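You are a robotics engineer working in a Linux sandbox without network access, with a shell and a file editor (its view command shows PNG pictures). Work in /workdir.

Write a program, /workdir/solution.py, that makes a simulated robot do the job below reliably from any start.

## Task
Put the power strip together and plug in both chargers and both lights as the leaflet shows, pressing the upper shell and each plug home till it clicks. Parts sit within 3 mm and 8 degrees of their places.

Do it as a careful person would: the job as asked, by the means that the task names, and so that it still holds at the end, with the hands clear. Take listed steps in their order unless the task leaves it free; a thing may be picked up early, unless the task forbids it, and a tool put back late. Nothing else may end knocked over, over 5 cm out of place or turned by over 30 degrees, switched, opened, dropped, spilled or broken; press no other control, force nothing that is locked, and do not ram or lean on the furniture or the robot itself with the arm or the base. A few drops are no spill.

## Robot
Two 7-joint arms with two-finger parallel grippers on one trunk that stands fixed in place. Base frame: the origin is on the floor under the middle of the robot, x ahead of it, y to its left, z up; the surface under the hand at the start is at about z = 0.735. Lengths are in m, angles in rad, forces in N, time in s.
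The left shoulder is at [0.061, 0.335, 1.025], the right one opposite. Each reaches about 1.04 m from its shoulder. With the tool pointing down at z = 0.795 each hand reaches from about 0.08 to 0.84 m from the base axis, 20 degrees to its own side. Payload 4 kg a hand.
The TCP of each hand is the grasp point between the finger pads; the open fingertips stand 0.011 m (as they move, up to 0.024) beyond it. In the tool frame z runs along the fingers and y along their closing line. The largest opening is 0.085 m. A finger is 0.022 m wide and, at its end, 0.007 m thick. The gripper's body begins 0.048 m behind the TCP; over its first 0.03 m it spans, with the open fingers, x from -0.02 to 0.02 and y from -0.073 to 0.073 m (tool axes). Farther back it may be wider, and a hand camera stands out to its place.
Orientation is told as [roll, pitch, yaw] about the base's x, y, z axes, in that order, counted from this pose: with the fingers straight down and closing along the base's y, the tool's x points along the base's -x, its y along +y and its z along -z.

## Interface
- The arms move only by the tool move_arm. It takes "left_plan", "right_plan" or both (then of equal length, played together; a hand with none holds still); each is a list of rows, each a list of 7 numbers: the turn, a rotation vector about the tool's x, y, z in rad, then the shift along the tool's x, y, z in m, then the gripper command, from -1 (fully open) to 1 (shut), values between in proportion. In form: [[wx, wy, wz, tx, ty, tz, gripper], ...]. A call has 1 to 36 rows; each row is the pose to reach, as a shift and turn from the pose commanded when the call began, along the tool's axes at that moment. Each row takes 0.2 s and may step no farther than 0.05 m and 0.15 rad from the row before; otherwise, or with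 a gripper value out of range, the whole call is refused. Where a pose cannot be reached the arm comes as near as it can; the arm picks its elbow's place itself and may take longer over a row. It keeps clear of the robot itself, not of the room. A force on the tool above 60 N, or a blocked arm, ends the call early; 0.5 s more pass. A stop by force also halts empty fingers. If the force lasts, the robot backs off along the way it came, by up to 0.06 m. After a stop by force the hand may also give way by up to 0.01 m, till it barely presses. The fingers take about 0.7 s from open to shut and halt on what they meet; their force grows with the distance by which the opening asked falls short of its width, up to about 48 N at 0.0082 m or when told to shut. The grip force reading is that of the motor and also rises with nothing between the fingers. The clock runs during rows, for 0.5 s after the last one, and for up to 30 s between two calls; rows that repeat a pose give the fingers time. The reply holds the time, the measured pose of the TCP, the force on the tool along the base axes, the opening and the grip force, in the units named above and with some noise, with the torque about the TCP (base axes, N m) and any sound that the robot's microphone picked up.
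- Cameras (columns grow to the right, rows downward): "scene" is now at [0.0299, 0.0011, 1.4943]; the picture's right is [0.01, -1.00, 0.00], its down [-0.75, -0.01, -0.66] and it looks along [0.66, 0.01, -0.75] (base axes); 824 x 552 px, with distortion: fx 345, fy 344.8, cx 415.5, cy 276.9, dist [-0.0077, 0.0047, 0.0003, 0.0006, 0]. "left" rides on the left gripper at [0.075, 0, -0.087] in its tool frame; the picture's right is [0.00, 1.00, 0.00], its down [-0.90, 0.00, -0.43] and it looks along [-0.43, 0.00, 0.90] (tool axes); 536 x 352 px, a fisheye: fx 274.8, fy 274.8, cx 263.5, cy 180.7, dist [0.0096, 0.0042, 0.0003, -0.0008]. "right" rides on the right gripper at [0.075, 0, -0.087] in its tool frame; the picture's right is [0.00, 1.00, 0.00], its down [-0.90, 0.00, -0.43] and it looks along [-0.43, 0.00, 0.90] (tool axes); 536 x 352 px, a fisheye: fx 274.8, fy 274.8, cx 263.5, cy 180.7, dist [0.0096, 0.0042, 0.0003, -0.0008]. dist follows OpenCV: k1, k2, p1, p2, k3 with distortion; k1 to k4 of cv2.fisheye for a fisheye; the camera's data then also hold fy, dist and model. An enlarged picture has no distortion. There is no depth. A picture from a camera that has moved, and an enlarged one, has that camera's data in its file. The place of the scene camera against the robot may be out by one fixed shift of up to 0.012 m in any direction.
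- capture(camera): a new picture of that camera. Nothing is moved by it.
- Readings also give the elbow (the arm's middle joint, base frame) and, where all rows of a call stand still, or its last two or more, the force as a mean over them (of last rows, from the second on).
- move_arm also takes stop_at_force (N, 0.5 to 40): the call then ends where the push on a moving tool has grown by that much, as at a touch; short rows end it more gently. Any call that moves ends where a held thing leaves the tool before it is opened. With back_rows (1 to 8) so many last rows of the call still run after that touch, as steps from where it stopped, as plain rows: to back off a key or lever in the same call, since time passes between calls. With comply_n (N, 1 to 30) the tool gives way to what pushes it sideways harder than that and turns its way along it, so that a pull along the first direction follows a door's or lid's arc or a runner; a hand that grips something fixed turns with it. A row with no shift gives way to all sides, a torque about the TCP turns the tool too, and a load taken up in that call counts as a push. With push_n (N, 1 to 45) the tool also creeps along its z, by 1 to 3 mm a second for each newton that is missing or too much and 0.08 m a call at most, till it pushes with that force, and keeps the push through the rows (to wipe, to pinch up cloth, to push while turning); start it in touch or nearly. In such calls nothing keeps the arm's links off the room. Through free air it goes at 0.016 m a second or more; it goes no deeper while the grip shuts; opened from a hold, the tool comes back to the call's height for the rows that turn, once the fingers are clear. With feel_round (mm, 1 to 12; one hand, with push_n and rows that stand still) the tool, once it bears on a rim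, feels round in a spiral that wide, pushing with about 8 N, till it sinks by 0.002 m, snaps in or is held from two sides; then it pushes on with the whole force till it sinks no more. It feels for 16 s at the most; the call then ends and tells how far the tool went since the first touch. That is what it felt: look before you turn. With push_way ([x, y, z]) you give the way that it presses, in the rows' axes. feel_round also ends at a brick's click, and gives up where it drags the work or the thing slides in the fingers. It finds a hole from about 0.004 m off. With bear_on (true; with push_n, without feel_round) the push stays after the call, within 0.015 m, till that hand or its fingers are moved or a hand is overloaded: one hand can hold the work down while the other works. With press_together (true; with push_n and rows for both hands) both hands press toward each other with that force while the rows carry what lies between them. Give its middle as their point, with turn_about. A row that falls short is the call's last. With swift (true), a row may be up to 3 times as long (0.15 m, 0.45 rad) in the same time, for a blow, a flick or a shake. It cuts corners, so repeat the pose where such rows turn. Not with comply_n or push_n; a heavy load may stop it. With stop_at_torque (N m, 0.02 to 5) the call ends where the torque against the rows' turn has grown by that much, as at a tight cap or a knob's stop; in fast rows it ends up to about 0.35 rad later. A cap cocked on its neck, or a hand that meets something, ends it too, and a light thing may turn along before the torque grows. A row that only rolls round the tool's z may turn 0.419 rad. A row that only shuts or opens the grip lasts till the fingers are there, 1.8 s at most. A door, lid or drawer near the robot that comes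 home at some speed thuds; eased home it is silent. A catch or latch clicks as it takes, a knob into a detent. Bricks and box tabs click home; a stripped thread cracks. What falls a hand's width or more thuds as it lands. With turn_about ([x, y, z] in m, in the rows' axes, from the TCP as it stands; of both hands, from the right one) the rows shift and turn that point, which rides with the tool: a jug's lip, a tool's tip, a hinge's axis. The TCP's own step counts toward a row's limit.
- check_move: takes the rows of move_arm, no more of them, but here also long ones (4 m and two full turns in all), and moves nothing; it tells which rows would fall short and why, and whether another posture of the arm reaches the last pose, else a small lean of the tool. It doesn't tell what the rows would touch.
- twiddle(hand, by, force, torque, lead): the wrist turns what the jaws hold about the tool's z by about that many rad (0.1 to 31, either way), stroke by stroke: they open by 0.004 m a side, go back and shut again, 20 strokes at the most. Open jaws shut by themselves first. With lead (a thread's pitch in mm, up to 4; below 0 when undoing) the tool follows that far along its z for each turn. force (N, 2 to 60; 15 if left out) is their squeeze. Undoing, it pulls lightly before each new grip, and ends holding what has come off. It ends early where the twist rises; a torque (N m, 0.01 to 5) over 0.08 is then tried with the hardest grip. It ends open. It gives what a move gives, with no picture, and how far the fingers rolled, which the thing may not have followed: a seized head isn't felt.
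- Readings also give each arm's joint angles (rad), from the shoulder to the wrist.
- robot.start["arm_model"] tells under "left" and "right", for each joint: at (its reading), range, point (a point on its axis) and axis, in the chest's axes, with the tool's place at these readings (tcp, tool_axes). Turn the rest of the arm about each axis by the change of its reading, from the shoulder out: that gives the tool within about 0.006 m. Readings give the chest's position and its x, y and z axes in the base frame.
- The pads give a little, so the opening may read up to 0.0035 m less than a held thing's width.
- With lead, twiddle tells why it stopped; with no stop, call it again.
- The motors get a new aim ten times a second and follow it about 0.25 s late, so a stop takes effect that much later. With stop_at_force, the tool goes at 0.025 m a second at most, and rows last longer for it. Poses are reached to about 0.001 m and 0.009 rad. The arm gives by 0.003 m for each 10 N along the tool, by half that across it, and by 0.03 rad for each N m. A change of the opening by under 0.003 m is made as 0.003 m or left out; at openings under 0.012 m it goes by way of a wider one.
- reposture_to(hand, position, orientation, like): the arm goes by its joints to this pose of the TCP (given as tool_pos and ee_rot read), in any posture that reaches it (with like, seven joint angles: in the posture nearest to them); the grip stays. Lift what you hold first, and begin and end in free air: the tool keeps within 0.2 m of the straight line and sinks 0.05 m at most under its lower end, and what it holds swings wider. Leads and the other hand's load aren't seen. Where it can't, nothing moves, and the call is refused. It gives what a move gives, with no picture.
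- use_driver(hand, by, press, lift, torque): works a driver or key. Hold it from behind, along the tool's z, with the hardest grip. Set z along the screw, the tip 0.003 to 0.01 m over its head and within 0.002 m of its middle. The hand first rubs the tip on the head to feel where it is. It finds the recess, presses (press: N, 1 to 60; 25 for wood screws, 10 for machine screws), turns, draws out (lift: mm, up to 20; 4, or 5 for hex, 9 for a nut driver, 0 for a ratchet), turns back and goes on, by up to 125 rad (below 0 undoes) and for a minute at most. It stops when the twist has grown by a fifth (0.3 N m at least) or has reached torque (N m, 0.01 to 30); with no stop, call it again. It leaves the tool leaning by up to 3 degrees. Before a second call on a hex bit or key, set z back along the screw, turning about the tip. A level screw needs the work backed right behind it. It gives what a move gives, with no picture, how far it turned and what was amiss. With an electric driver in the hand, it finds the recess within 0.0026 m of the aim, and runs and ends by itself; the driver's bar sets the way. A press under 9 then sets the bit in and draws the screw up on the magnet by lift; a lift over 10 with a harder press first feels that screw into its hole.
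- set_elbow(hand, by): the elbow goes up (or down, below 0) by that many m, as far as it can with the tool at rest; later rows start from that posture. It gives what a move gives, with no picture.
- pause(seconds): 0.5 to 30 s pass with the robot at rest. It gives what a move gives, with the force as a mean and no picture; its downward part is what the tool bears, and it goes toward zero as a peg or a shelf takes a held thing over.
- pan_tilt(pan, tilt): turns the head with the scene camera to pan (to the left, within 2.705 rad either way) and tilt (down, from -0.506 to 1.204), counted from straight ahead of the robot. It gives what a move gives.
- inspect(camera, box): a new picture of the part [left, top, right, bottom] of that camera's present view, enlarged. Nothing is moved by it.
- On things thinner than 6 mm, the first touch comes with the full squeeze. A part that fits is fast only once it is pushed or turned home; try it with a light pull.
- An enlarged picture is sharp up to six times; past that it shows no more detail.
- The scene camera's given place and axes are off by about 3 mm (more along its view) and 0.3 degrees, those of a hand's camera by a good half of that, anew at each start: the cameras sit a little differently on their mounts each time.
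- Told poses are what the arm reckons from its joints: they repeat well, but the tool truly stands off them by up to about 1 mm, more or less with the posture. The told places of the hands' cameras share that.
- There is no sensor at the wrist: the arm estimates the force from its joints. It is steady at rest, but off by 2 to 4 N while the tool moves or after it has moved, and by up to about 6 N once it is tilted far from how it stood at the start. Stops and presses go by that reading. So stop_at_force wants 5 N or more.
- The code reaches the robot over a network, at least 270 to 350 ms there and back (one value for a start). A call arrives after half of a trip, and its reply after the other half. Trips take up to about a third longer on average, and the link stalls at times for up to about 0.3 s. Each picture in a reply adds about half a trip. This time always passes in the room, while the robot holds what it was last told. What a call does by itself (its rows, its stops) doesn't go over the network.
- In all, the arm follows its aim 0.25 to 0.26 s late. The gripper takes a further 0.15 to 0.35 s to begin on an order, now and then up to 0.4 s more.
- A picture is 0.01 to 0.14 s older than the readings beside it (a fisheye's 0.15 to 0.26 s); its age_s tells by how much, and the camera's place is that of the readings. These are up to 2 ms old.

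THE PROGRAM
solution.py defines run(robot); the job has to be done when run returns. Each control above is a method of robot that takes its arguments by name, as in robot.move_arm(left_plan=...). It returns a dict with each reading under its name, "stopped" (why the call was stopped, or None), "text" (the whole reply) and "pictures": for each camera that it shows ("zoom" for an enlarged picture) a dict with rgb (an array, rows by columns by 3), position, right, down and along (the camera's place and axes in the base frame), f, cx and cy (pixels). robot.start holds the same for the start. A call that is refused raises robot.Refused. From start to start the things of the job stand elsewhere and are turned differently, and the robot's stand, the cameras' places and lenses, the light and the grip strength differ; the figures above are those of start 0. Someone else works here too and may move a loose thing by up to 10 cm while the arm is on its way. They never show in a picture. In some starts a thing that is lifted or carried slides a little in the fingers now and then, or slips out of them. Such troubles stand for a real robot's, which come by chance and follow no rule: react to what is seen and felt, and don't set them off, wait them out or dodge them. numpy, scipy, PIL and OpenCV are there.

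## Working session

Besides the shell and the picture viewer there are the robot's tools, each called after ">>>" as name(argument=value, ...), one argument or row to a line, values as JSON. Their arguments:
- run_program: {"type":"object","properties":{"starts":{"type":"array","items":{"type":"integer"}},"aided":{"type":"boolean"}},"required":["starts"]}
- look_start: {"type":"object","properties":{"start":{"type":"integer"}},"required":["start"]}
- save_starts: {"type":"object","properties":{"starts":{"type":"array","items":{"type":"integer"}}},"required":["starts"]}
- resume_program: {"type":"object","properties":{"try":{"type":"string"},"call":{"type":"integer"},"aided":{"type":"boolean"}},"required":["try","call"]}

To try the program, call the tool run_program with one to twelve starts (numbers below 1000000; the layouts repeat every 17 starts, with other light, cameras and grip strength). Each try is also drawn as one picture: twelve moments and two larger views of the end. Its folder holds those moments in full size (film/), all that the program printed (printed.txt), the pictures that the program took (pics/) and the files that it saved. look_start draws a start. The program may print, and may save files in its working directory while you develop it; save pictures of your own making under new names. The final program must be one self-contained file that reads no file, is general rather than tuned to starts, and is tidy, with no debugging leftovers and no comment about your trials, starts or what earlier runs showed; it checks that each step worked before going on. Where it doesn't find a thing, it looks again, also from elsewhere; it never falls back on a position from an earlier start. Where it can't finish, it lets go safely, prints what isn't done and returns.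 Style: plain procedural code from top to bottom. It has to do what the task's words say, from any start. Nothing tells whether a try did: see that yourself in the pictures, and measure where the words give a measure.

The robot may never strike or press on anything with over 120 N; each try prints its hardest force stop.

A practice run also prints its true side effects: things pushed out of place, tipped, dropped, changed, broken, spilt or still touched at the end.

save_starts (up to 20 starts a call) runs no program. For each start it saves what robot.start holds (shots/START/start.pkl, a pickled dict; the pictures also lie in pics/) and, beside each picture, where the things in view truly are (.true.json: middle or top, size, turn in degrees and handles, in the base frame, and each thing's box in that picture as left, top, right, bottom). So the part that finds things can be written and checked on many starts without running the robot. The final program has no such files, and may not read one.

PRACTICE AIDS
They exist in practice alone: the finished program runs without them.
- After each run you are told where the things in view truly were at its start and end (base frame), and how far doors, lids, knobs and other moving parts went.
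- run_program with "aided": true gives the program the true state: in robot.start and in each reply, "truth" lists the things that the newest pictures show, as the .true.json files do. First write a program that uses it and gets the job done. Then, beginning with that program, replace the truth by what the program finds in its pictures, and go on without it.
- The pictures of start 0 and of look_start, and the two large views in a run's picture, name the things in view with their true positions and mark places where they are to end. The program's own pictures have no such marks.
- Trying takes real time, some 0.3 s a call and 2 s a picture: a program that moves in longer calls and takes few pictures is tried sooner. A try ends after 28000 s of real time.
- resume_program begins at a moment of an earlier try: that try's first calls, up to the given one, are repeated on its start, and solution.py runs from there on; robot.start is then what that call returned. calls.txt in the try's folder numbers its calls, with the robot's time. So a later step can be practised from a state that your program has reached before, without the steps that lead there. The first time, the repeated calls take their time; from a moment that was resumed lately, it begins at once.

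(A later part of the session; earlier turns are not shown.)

```bash
cd /workdir && cat dev/t_find.py dev/t_plan.py dev/pic.py dev/mont.py; sed -n '/development only/,$p' solution.py | sed -n '34,200p'; ls runs/007_start0 runs/007_start0/pics; cat runs/007_start0/log.txt; cat runs/007_start0/printed.txt | head -30; cat runs/007_start0/calls.txt
```

```text
exec(open('/workdir/dev/dv.py').read())
import time
NAMES={'contact bar':'brass contact bar','green charger':'green travel charger','pink charger':'pink travel charger','night light':'orange night light','stick lamp':'purple stick lamp'}
def TR(s): return json.load(open(f'/workdir/shots/{s}/pics/000_scene.true.json'))['things']
def survey_offline(s,verbose=True):
    L=SV(s); tr=L[0]['truth']
    y0=[t['centre'][1] for t in TR(s) if t['name']=='lower shell'][0]*1000
    vs=[LV(e) for e in L]
    S0,sc=find_board(vs[0]); c=colour_cast(vs[0])
    for v in vs[:3]: v['image']/=np.float32(c)
    c=colour_cast(vs[3]); vs[3]['image']/=np.float32(c); vs[3]['hand']=[(hand_cover(85),vs[3]['tool'])]
    S=frame((610,y0,744),(0,0,-QUARTER))
    w=dict(strip=S,things=[dict(kind=k,goal=g,pose=None,done=False) for k,g in STEPS],leaflet=S@LEAFLET_PLACE)
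    for v in vs[:3]: v['pose']=S@inv(S0)@v['pose']
    m,_,sc=correct_camera(w,vs[1:3],(3,3,5,.3,.3,.3,1e-3,1e-3,1e-3),(5,2,1))
    order=sorted(w['things'],key=lambda t:{'upper shell':1,'contact bar':2,'socket insert':3}.get(t['kind'],0))
    out=[]
    for t in order:
        t0=time.time()
        res=[search_view(w,t,v,apply(S,(0,90,15)),520) for v in vs[1:3]]
        p,m,su=max(res,key=lambda r:r[2]); t['pose']=p; t['merit']=m
        if p is None: out.append(f"{t['kind']} NONE"); continue
        c=centre_of(t); cand=[x for x in tr if x['name']==NAMES.get(t['kind'],t['kind'])]
        b=min(cand,key=lambda x:np.linalg.norm(1000*np.array(x['centre'])-c))
        e=c-1000*np.array(b['centre']); tilt=np.degrees(np.arccos(p[2,2]))
        bad=np.linalg.norm(e)>6.9 or abs(tilt-b['tilt'])>8 or m<0.45
        if bad or verbose: out.append(f"{t['kind']} m {m:.2f} s {su:.0f} e {e.round()} tilt {tilt:.0f}/{b['tilt']}")
    correct_camera(w,vs[3:],(2,2,2,.3,.3,.3,1e-3,1e-3,1e-3),(5,2,1))
    for t in order:
        if t['pose'] is None or apply(inv(S),centre_of(t))[0]<170: continue
        p,m,su=search_view(w,t,vs[3],centre_of(t),25)
        if p is None: out.append(f"TOP {t['kind']} NONE"); continue
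        c=apply(p,body_of(t)['middle']); cand=[x for x in tr if x['name']==NAMES.get(t['kind'],t['kind'])]
        b=min(cand,key=lambda x:np.linalg.norm(1000*np.array(x['centre'])-c))
        e=c-1000*np.array(b['centre']); tilt=np.degrees(np.arccos(p[2,2]))
        if verbose or np.linalg.norm(e)>4 or abs(tilt-b['tilt'])>6 or m<0.55: out.append(f"TOP {t['kind']} m {m:.2f} s {su:.0f} e {e.round()} tilt {tilt:.0f}/{b['tilt']}")
    print(s,'cam',round(sc,2),' | '.join(out))
    return w,vs
if __name__=='__main__':
    ims=[]
    for s in map(int,sys.argv[2:]):
        w,vs=survey_offline(s,sys.argv[1]=='v')
        ims.append(draw(vs[2],[(body_of(t),t['pose']) for t in w['things'] if t['pose'] is not None])[:,200:])
    mont(ims,3)
exec(open('/workdir/dev/t_find.py').read().split("if __name__")[0])
def world_of(s):
    f=f'/tmp/world{s}.pkl'
    if not os.path.exists(f):
        w,vs=survey_offline(s,False); tr=SV(s)[0]['truth']
        for t in w['things']:
            c=centre_of(t); cand=[x for x in tr if x['name']==NAMES.get(t['kind'],t['kind'])]
            b=min(cand,key=lambda x:np.linalg.norm(1000*np.array(x['centre'])-c))
            if b['tilt']==0:
                t['pose']=frame((0,0,0),(0,0,np.radians(b['yaw'])))
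            t['pose']=moved(t['pose'],1000*np.array(b['centre'])-centre_of(t))
        pickle.dump(w,open(f,'wb'))
    w=pickle.load(open(f,'rb'))
    for h in HANDS: w[h]=dict(shoulder=np.array([59.,335*SIDE[h],1025]))
    return w
def show(w,p,pose):
    def one(T):
        n=pose_numbers(w,p['hand'],T); return f"yaw {np.degrees(n[3]):.0f} lean {np.degrees(np.linalg.norm(n[4:])):.0f}{'H' if T[2,0]>0.05 else 'L' if T[2,0]<-0.05 else ''} r{wrist_turn(w,p['hand'],T)[1]:.0f}"
    return f"{p['hand'][0]} worth {p['worth']:.1f} w{p['width']:.0f}/{p['opening']:.0f} tip {apply(p['grasp'],(0,0,fingertip(p['width']))).round()} pick {one(pose@p['grasp'])} place {one(p['target']@p['grasp'])}"
if __name__=='__main__':
  for s in map(int,sys.argv[2:]):
    w=world_of(s); ts=w['things']
    for kind in ('contact bar','socket insert'):
        g=[t for t in ts if t['kind']==kind]; ps=sorted([t['pose'] for t in g],key=lambda p:(-p[0,3] if kind[0]=='c' else -p[1,3]))
        for t,p in zip(g,ps): t['pose']=p
    for i,t in enumerate(ts):
        if sys.argv[1]=='v' or i in (7,9,10,11):
            t0=time.time(); maps=graded_maps(w,t)
            P=plans_for(w,t['kind'],t['pose'],goals_of(w,t),maps,True)
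            if P and P[0]["worth"]>-3.5 or P and i<2: print(s,t['kind'],show(w,P[0],t['pose']),f'{time.time()-t0:.1f}s')
            else:
                if P: print("   (direct",show(w,P[0],t["pose"]))
                P=staging_plans(w,t,maps)
                print(s,t['kind'],'STAGE '+show(w,P[0],t['pose'])+f" at {P[0]['target'][:2,3].round()}" if P else 'NONE !!!!!!',f'{time.time()-t0:.1f}s')
        t['pose']=goals_of(w,t)[0]; t['done']=True
import json,cv2,numpy as np,glob
def load(path):
    d=json.load(open(path.replace('.png','.json')))
    for k in ('position','right','down','along'): d[k]=np.array(d[k],float)
    d['rgb']=cv2.imread(path)[:,:,::-1].copy(); d['path']=path
    return d
def proj(p,X):
    v=(np.asarray(X)-p['position'])@np.array([p['right'],p['down'],p['along']]).T
    return v[...,:2]/v[...,2:]*p['f']+[p['cx'],p['cy']]
def back(p,uv,z):
    d=(uv[0]-p['cx'])/p['f']*p['right']+(uv[1]-p['cy'])/p['f']*p['down']+p['along']
    return p['position']+d*(z-p['position'][2])/d[2]
def rect(p,o,yaw,z,xr,yr,s=10,grid=5,gain=1.0):
    """ortho view in local frame (origin o, yaw deg); xr,yr in mm; local x right, local y up"""
    a=np.radians(yaw); ex=np.array([np.cos(a),np.sin(a),0]); ey=np.array([-np.sin(a),np.cos(a),0])
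    xs=np.arange(xr[0]*s,xr[1]*s)/s; ys=np.arange(yr[1]*s,yr[0]*s,-1)/s
    X=np.array([o[0],o[1],z])+xs[None,:,None]*ex*1e-3+ys[:,None,None]*ey*1e-3
    uv=proj(p,X).astype(np.float32)
    im=cv2.remap(p['rgb'],uv[...,0],uv[...,1],cv2.INTER_CUBIC)[:,:,::-1].copy()
    im=np.clip(im*gain,0,255).astype(np.uint8)
    for x in range(int(np.ceil(xr[0])),int(xr[1])):
        u=int((x-xr[0])*s); L=14 if x%grid==0 else 6
        cv2.line(im,(u,0),(u,L),(0,255,255),1)
        if x%grid==0:
            cv2.putText(im,str(x),(u-10,26),0,0.35,(0,255,255),1)
            for y in range(int(np.ceil(yr[0]/grid))*grid,int(yr[1]),grid): cv2.circle(im,(u,int((yr[1]-y)*s)),1,(0,255,0),-1)
    for y in range(int(np.ceil(yr[0])),int(yr[1])):
        v=int((yr[1]-y)*s); L=14 if y%grid==0 else 6
        cv2.line(im,(0,v),(L,v),(0,255,255),1)
        if y%grid==0: cv2.putText(im,str(y),(16,v+4),0,0.35,(0,255,255),1)
    return im
import sys,cv2,numpy as np
def mont(ims,cols,out='/tmp/a.png',scale=1.0):
    h=max(i.shape[0] for i in ims); w=max(i.shape[1] for i in ims)
    ims=[cv2.copyMakeBorder(i,0,h-i.shape[0]+2,0,w-i.shape[1]+2,cv2.BORDER_CONSTANT) for i in ims]
    while len(ims)%cols: ims.append(ims[0]*0)
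    g=np.vstack([np.hstack(ims[i:i+cols]) for i in range(0,len(ims),cols)])
    if scale!=1: g=cv2.resize(g,None,fx=scale,fy=scale,interpolation=cv2.INTER_AREA if scale<1 else cv2.INTER_CUBIC)
    cv2.imwrite(out,g)
if __name__=='__main__':
    mont([cv2.imread(f) for f in sys.argv[3:]],int(sys.argv[1]),scale=float(sys.argv[2]))
    w = new_world(_Spy(robot)); H = QUARTER
    y0 = 1000 * truth(w, "lower shell")[0]["centre"][1]
    S = frame((610, y0, 744), (0, 0, -H))
    for h in HANDS: move(w, h, tool_pose((380, 480 * SIDE[h], 1000), 0.5 * SIDE[h]))
    w["tag"] = "overview"
    enlarge(w, "scene", [(x, y, 735) for x in (450, 950) for y in (-600, 600)])
    w["tag"] = "survey"
    for xs in ((-420, 60), (20, 500)):
        enlarge(w, "scene", apply(S, [(x, y, 0) for x in xs for y in (-110, 290)]))
    w["tag"] = "top"
    move(w, "right", tool_pose((690, y0 - 310, 900), -0.15), settle=2)
    enlarge(w, "right", apply(S, [(x, y, 0) for x in (170, 450) for y in (-90, 280)]))
runs/007_start0:
calls.txt
film
film.png
log.pkl
pics
printed.txt
solution.py

runs/007_start0/pics:
000_left.json
000_left.png
000_right.json
000_right.png
000_scene.json
000_scene.png
004_zoom.json
004_zoom.png
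005_zoom.json
005_zoom.png
006_zoom.json
006_zoom.png
008_zoom.json
008_zoom.png
  #1 t3 l [381.2 479.3 999.9] err [ 1.2 -0.7 -0.1] [-2 -2  1] F [-1.  -1.8 -0.6] w 85.2 0N J [-0.1  1.8  0.   1.1  3.1]   
  #2 t6 r [ 379.8 -480.2 1000. ] err [-0.2 -0.2  0. ] [ 8 -4  6] F [2.1 1.1 0.6] w 85.2 0N J [-1.1  1.8  0.3  1.2  2.7]   
  #3 pic 0 scene f 581 overview
  #4 pic 1 scene f 1501 survey
  #5 pic 2 scene f 1478 survey
  #6 t10 r [ 690.3 -320.1  899.7] err [ 0.3 -0.1 -0.3] [-2  0 -4] F [ 0.9  0.6 -0.2] w 85.2 0N J [-0.8  0.9  0.7  1.4  2.6]   
  #7 pic 3 right f 370 top
1 3.3 s move_arm
2 5.5 s move_arm
3 5.8 s inspect
4 6.3 s inspect
5 6.8 s inspect
6 10.0 s move_arm
7 10.3 s inspectcat: runs/007_start0/log.txt: No such file or directory
```

View /workdir/start0/pics/000_scene.png

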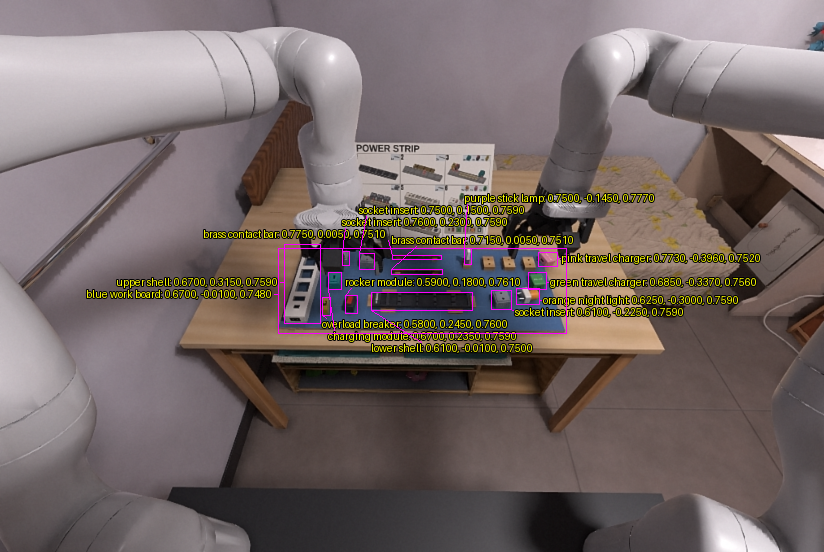

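```bash
cd /workdir && python3 dev/mont.py 2 1.0 runs/007_start0/pics/005_zoom.png runs/007_start0/pics/006_zoom.png runs/008_start15/pics/006_zoom.png runs/008_start16/pics/006_zoom.png; cat shots/0/pics/000_scene.true.json | head -c 5000; ls runs/006_start7/pics | head -80; sed -n '/^def run/,$p' runs/006_start7/solution.py
```

```text
{"time_s": 0.0, "things": [{"name": "brass contact bar", "centre": [0.715, 0.005, 0.751], "size": [0.147, 0.003, 0.014], "yaw": -90.0, "tilt": 0, "foot_top_z": [0.744, 0.757], "box": [391, 269, 442, 274]}, {"name": "brass contact bar", "centre": [0.775, 0.005, 0.751], "size": [0.147, 0.003, 0.014], "yaw": -90.0, "tilt": 0, "foot_top_z": [0.744, 0.757], "box": [392, 255, 441, 259]}, {"name": "overload breaker", "centre": [0.58, 0.245, 0.76], "size": [0.014, 0.04, 0.033], "yaw": -84.0, "tilt": 0, "foot_top_z": [0.744, 0.777], "box": [322, 297, 330, 315]}, {"name": "rocker module", "centre": [0.59, 0.18, 0.761], "size": [0.022, 0.04, 0.034], "yaw": -95.0, "tilt": 0, "foot_top_z": [0.744, 0.777], "box": [345, 295, 357, 313]}, {"name": "charging module", "centre": [0.67, 0.235, 0.759], "size": [0.03, 0.04, 0.03], "yaw": -86.0, "tilt": 0, "foot_top_z": [0.744, 0.774], "box": [328, 272, 341, 289]}, {"name": "socket insert", "centre": [0.76, 0.23, 0.759], "size": [0.04, 0.04, 0.03], "yaw": -87.0, "tilt": 0, "foot_top_z": [0.744, 0.774], "box": [342, 251, 349, 265]}, {"name": "socket insert", "centre": [0.75, 0.15, 0.759], "size": [0.04, 0.04, 0.03], "yaw": -96.0, "tilt": 0, "foot_top_z": [0.744, 0.774], "box": [359, 253, 374, 269]}, {"name": "socket insert", "centre": [0.61, -0.225, 0.759], "size": [0.04, 0.04, 0.03], "yaw": -82.0, "tilt": 0, "foot_top_z": [0.744, 0.774], "box": [491, 290, 511, 309]}, {"name": "upper shell", "centre": [0.67, 0.315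, 0.759], "size": [0.27, 0.054, 0.03], "yaw": 0.0, "tilt": 0, "foot_top_z": [0.744, 0.773], "box": [284, 244, 320, 323]}, {"name": "green travel charger", "centre": [0.685, -0.337, 0.756], "size": [0.024, 0.036, 0.055], "yaw": -138.0, "tilt": 90, "foot_top_z": [0.744, 0.768], "box": [528, 272, 546, 289]}, {"name": "pink travel charger", "centre": [0.773, -0.396, 0.752], "size": [0.024, 0.036, 0.055], "yaw": -90.0, "tilt": 76, "foot_top_z": [0.731, 0.773], "box": [538, 252, 557, 266]}, {"name": "orange night light", "centre": [0.625, -0.3, 0.759], "size": [0.03, 0.036, 0.059], "yaw": -82.0, "tilt": 90, "foot_top_z": [0.744, 0.774], "box": [516, 288, 539, 304]}, {"name": "purple stick lamp", "centre": [0.75, -0.145, 0.777], "size": [0.012, 0.02, 0.061], "yaw": -90.0, "tilt": 0, "foot_top_z": [0.747, 0.808], "box": [464, 248, 471, 264]}, {"name": "lower shell", "centre": [0.61, -0.01, 0.75], "size": [0.27, 0.054, 0.012], "yaw": -90.0, "tilt": 0, "foot_top_z": [0.744, 0.756], "box": [371, 292, 472, 310]}, {"name": "blue work board", "centre": [0.67, -0.01, 0.748], "size": [0.74, 0.3, 0.026], "yaw": -90.0, "tilt": 0, "foot_top_z": [0.735, 0.761], "box": [278, 248, 566, 333]}]}000_left.json
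000_left.png
000_right.json
000_right.png
000_scene.json
000_scene.png
003_zoom.json
003_zoom.png
006_zoom.json
006_zoom.png
009_zoom.json
009_zoom.png
011_zoom.json
011_zoom.png
014_zoom.json
014_zoom.png
016_zoom.json
016_zoom.png
019_zoom.json
019_zoom.png
021_zoom.json
021_zoom.png
024_zoom.json
024_zoom.png
026_zoom.json
026_zoom.png
029_zoom.json
029_zoom.png
031_zoom.json
031_zoom.png
034_zoom.json
034_zoom.png
037_zoom.json
037_zoom.png
039_zoom.json
039_zoom.png
053_zoom.json
053_zoom.png
054_zoom.json
054_zoom.png
060_zoom.json
060_zoom.png
061_zoom.json
061_zoom.png
067_zoom.json
067_zoom.png
068_zoom.json
068_zoom.png
074_zoom.json
074_zoom.png
077_zoom.json
077_zoom.png
081_zoom.json
081_zoom.png
083_zoom.json
083_zoom.png
086_zoom.json
086_zoom.png
090_zoom.json
090_zoom.png
092_zoom.json
092_zoom.png
095_zoom.json
095_zoom.png
097_zoom.json
097_zoom.png
100_zoom.json
100_zoom.png
102_zoom.json
102_zoom.png
105_zoom.json
105_zoom.png
107_zoom.json
107_zoom.png
111_zoom.json
111_zoom.png
113_zoom.json
113_zoom.png
115_zoom.json
115_zoom.png
def run(robot):
    w = new_world(_Spy(robot)); H = QUARTER
    print(w["left"]["mount"], w["right"]["mount"])
    y0 = 1000 * truth(w, "lower shell")[0]["centre"][1]
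    S = frame((610, y0, 744), (0, 0, -H))
    move(w, "right", tool_pose((400, -450, 1000), -0.3))
    for k, yaw in enumerate((0.2, H, 2 * H, 3 * H)):
        move(w, "left", tool_pose((610, y0 + 90, 830), yaw), settle=2); w["tag"] = "cal"
        enlarge(w, "left", apply(S, [(x, y, 3) for x in (-150, -60) for y in (-45, 45)]))
    cam_look(w, "left", (610, y0 + 100, 748), H, 1.0, 170, 60, "jig")
    cam_look(w, "left", (610, y0 + 100, 748), 0.2, 1.0, 170, 60, "jig")
    cam_look(w, "left", (610, y0 - 20, 748), 0.2, 1.0, 170, 90, "jig")
    cam_look(w, "left", (715, y0 + 15, 750), 0.2, 0.9, 200, 90, "bar")
    for n, X in (("breaker", [580, y0 + 255, 760]), ("rocker", [590, y0 + 190, 760]), ("usb", [670, y0 + 245, 760]), ("insert", [750, y0 + 160, 760])):
        cam_look(w, "left", X, 0.3, 1.05, 170, 32, n)
        if n in ("rocker", "insert"): cam_look(w, "left", X, H, 1.05, 170, 32, n)
    cam_look(w, "left", (560, y0 + 325, 760), 0.4, 1.05, 170, 45, "upper")
    P = tool_pose((550, y0 + 40, 830), H)
    move(w, "left", raised(w["left"]["pose"], 30), P, settle=2)
    for i in range(4): move(w, "left", P, settle=1)
    P = raised(P, -30); move(w, "left", P, step=15, settle=1)
    for i in range(3): move(w, "left", P, settle=1)
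    for o in (85, 40, 0):
        move(w, "left", P, opening=o, settle=5); w["tag"] = "fingers"
        enlarge(w, "left", apply(P, [(0, 0, 5)]), o / 2 + 25)
        enlarge(w, "scene", apply(P, [(20, 0, -60)]), 90)
        move(w, "left", raised(P, -20), step=15)
        move(w, "left", raised(P, -50), step=3, stop_at_force=6)
        print(w["robot"].last["text"] if o == 0 else "")
        move(w, "left", P)
    move(w, "left", tool_pose((480, 150, 950), H, (0, -0.8, 0)), opening=40, settle=2)
    enlarge(w, "scene", apply(w["left"]["pose"], [(20, 0, -70)]), 110)
    move(w, "left", tool_pose((480, 150, 950), 0.1, (0, -0.8, 0)), opening=40, settle=2)
    enlarge(w, "scene", apply(w["left"]["pose"], [(0, 0, -50)]), 90)
    move(w, "left", tool_pose((400, 450, 1000), 0.5), opening=85)
    for k, yaw in enumerate((-0.2, -H, -2 * H)):
        move(w, "right", tool_pose((610, y0 - 90, 835), yaw), settle=2); w["tag"] = "cal"
        enlarge(w, "right", apply(S, [(x, y, 3) for x in (150, 60) for y in (-45, 45)]))
    move(w, "right", raised(w["right"]["pose"], 40))
    for n in ("pink travel charger", "orange night light"):
        X = 1000 * np.array(truth(w, n)[0]["centre"])
        for yaw, d in ((-0.1, 0.0), (-0.1, 0.9), (-H, 0.9), (-2.4, 0.6)):
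            cam_look(w, "right", X, yaw, d, 170, 42, n)
    move(w, "right", raised(w["right"]["pose"], 30))
    cam_look(w, "right", (750, y0 - 135, 777), -0.1, 1.0, 190, 45, "lamp")
    cam_look(w, "right", (750, y0 - 135, 777), -1.0, 1.0, 190, 45, "lamp")
    cam_look(w, "right", (750, y0 - 260, 760), -0.1, 0.7, 230, 100, "holders")
    rows = rows_for(w["right"]["pose"], [tool_pose((700, -300, 900), -0.3), tool_pose((900, -300, 800), -0.3), tool_pose((700, -300, 900), -2.3)], 85)
    print(robot.check_move(right_plan=rows))
    print(robot.check_move(right_plan=rows[:1]))
```

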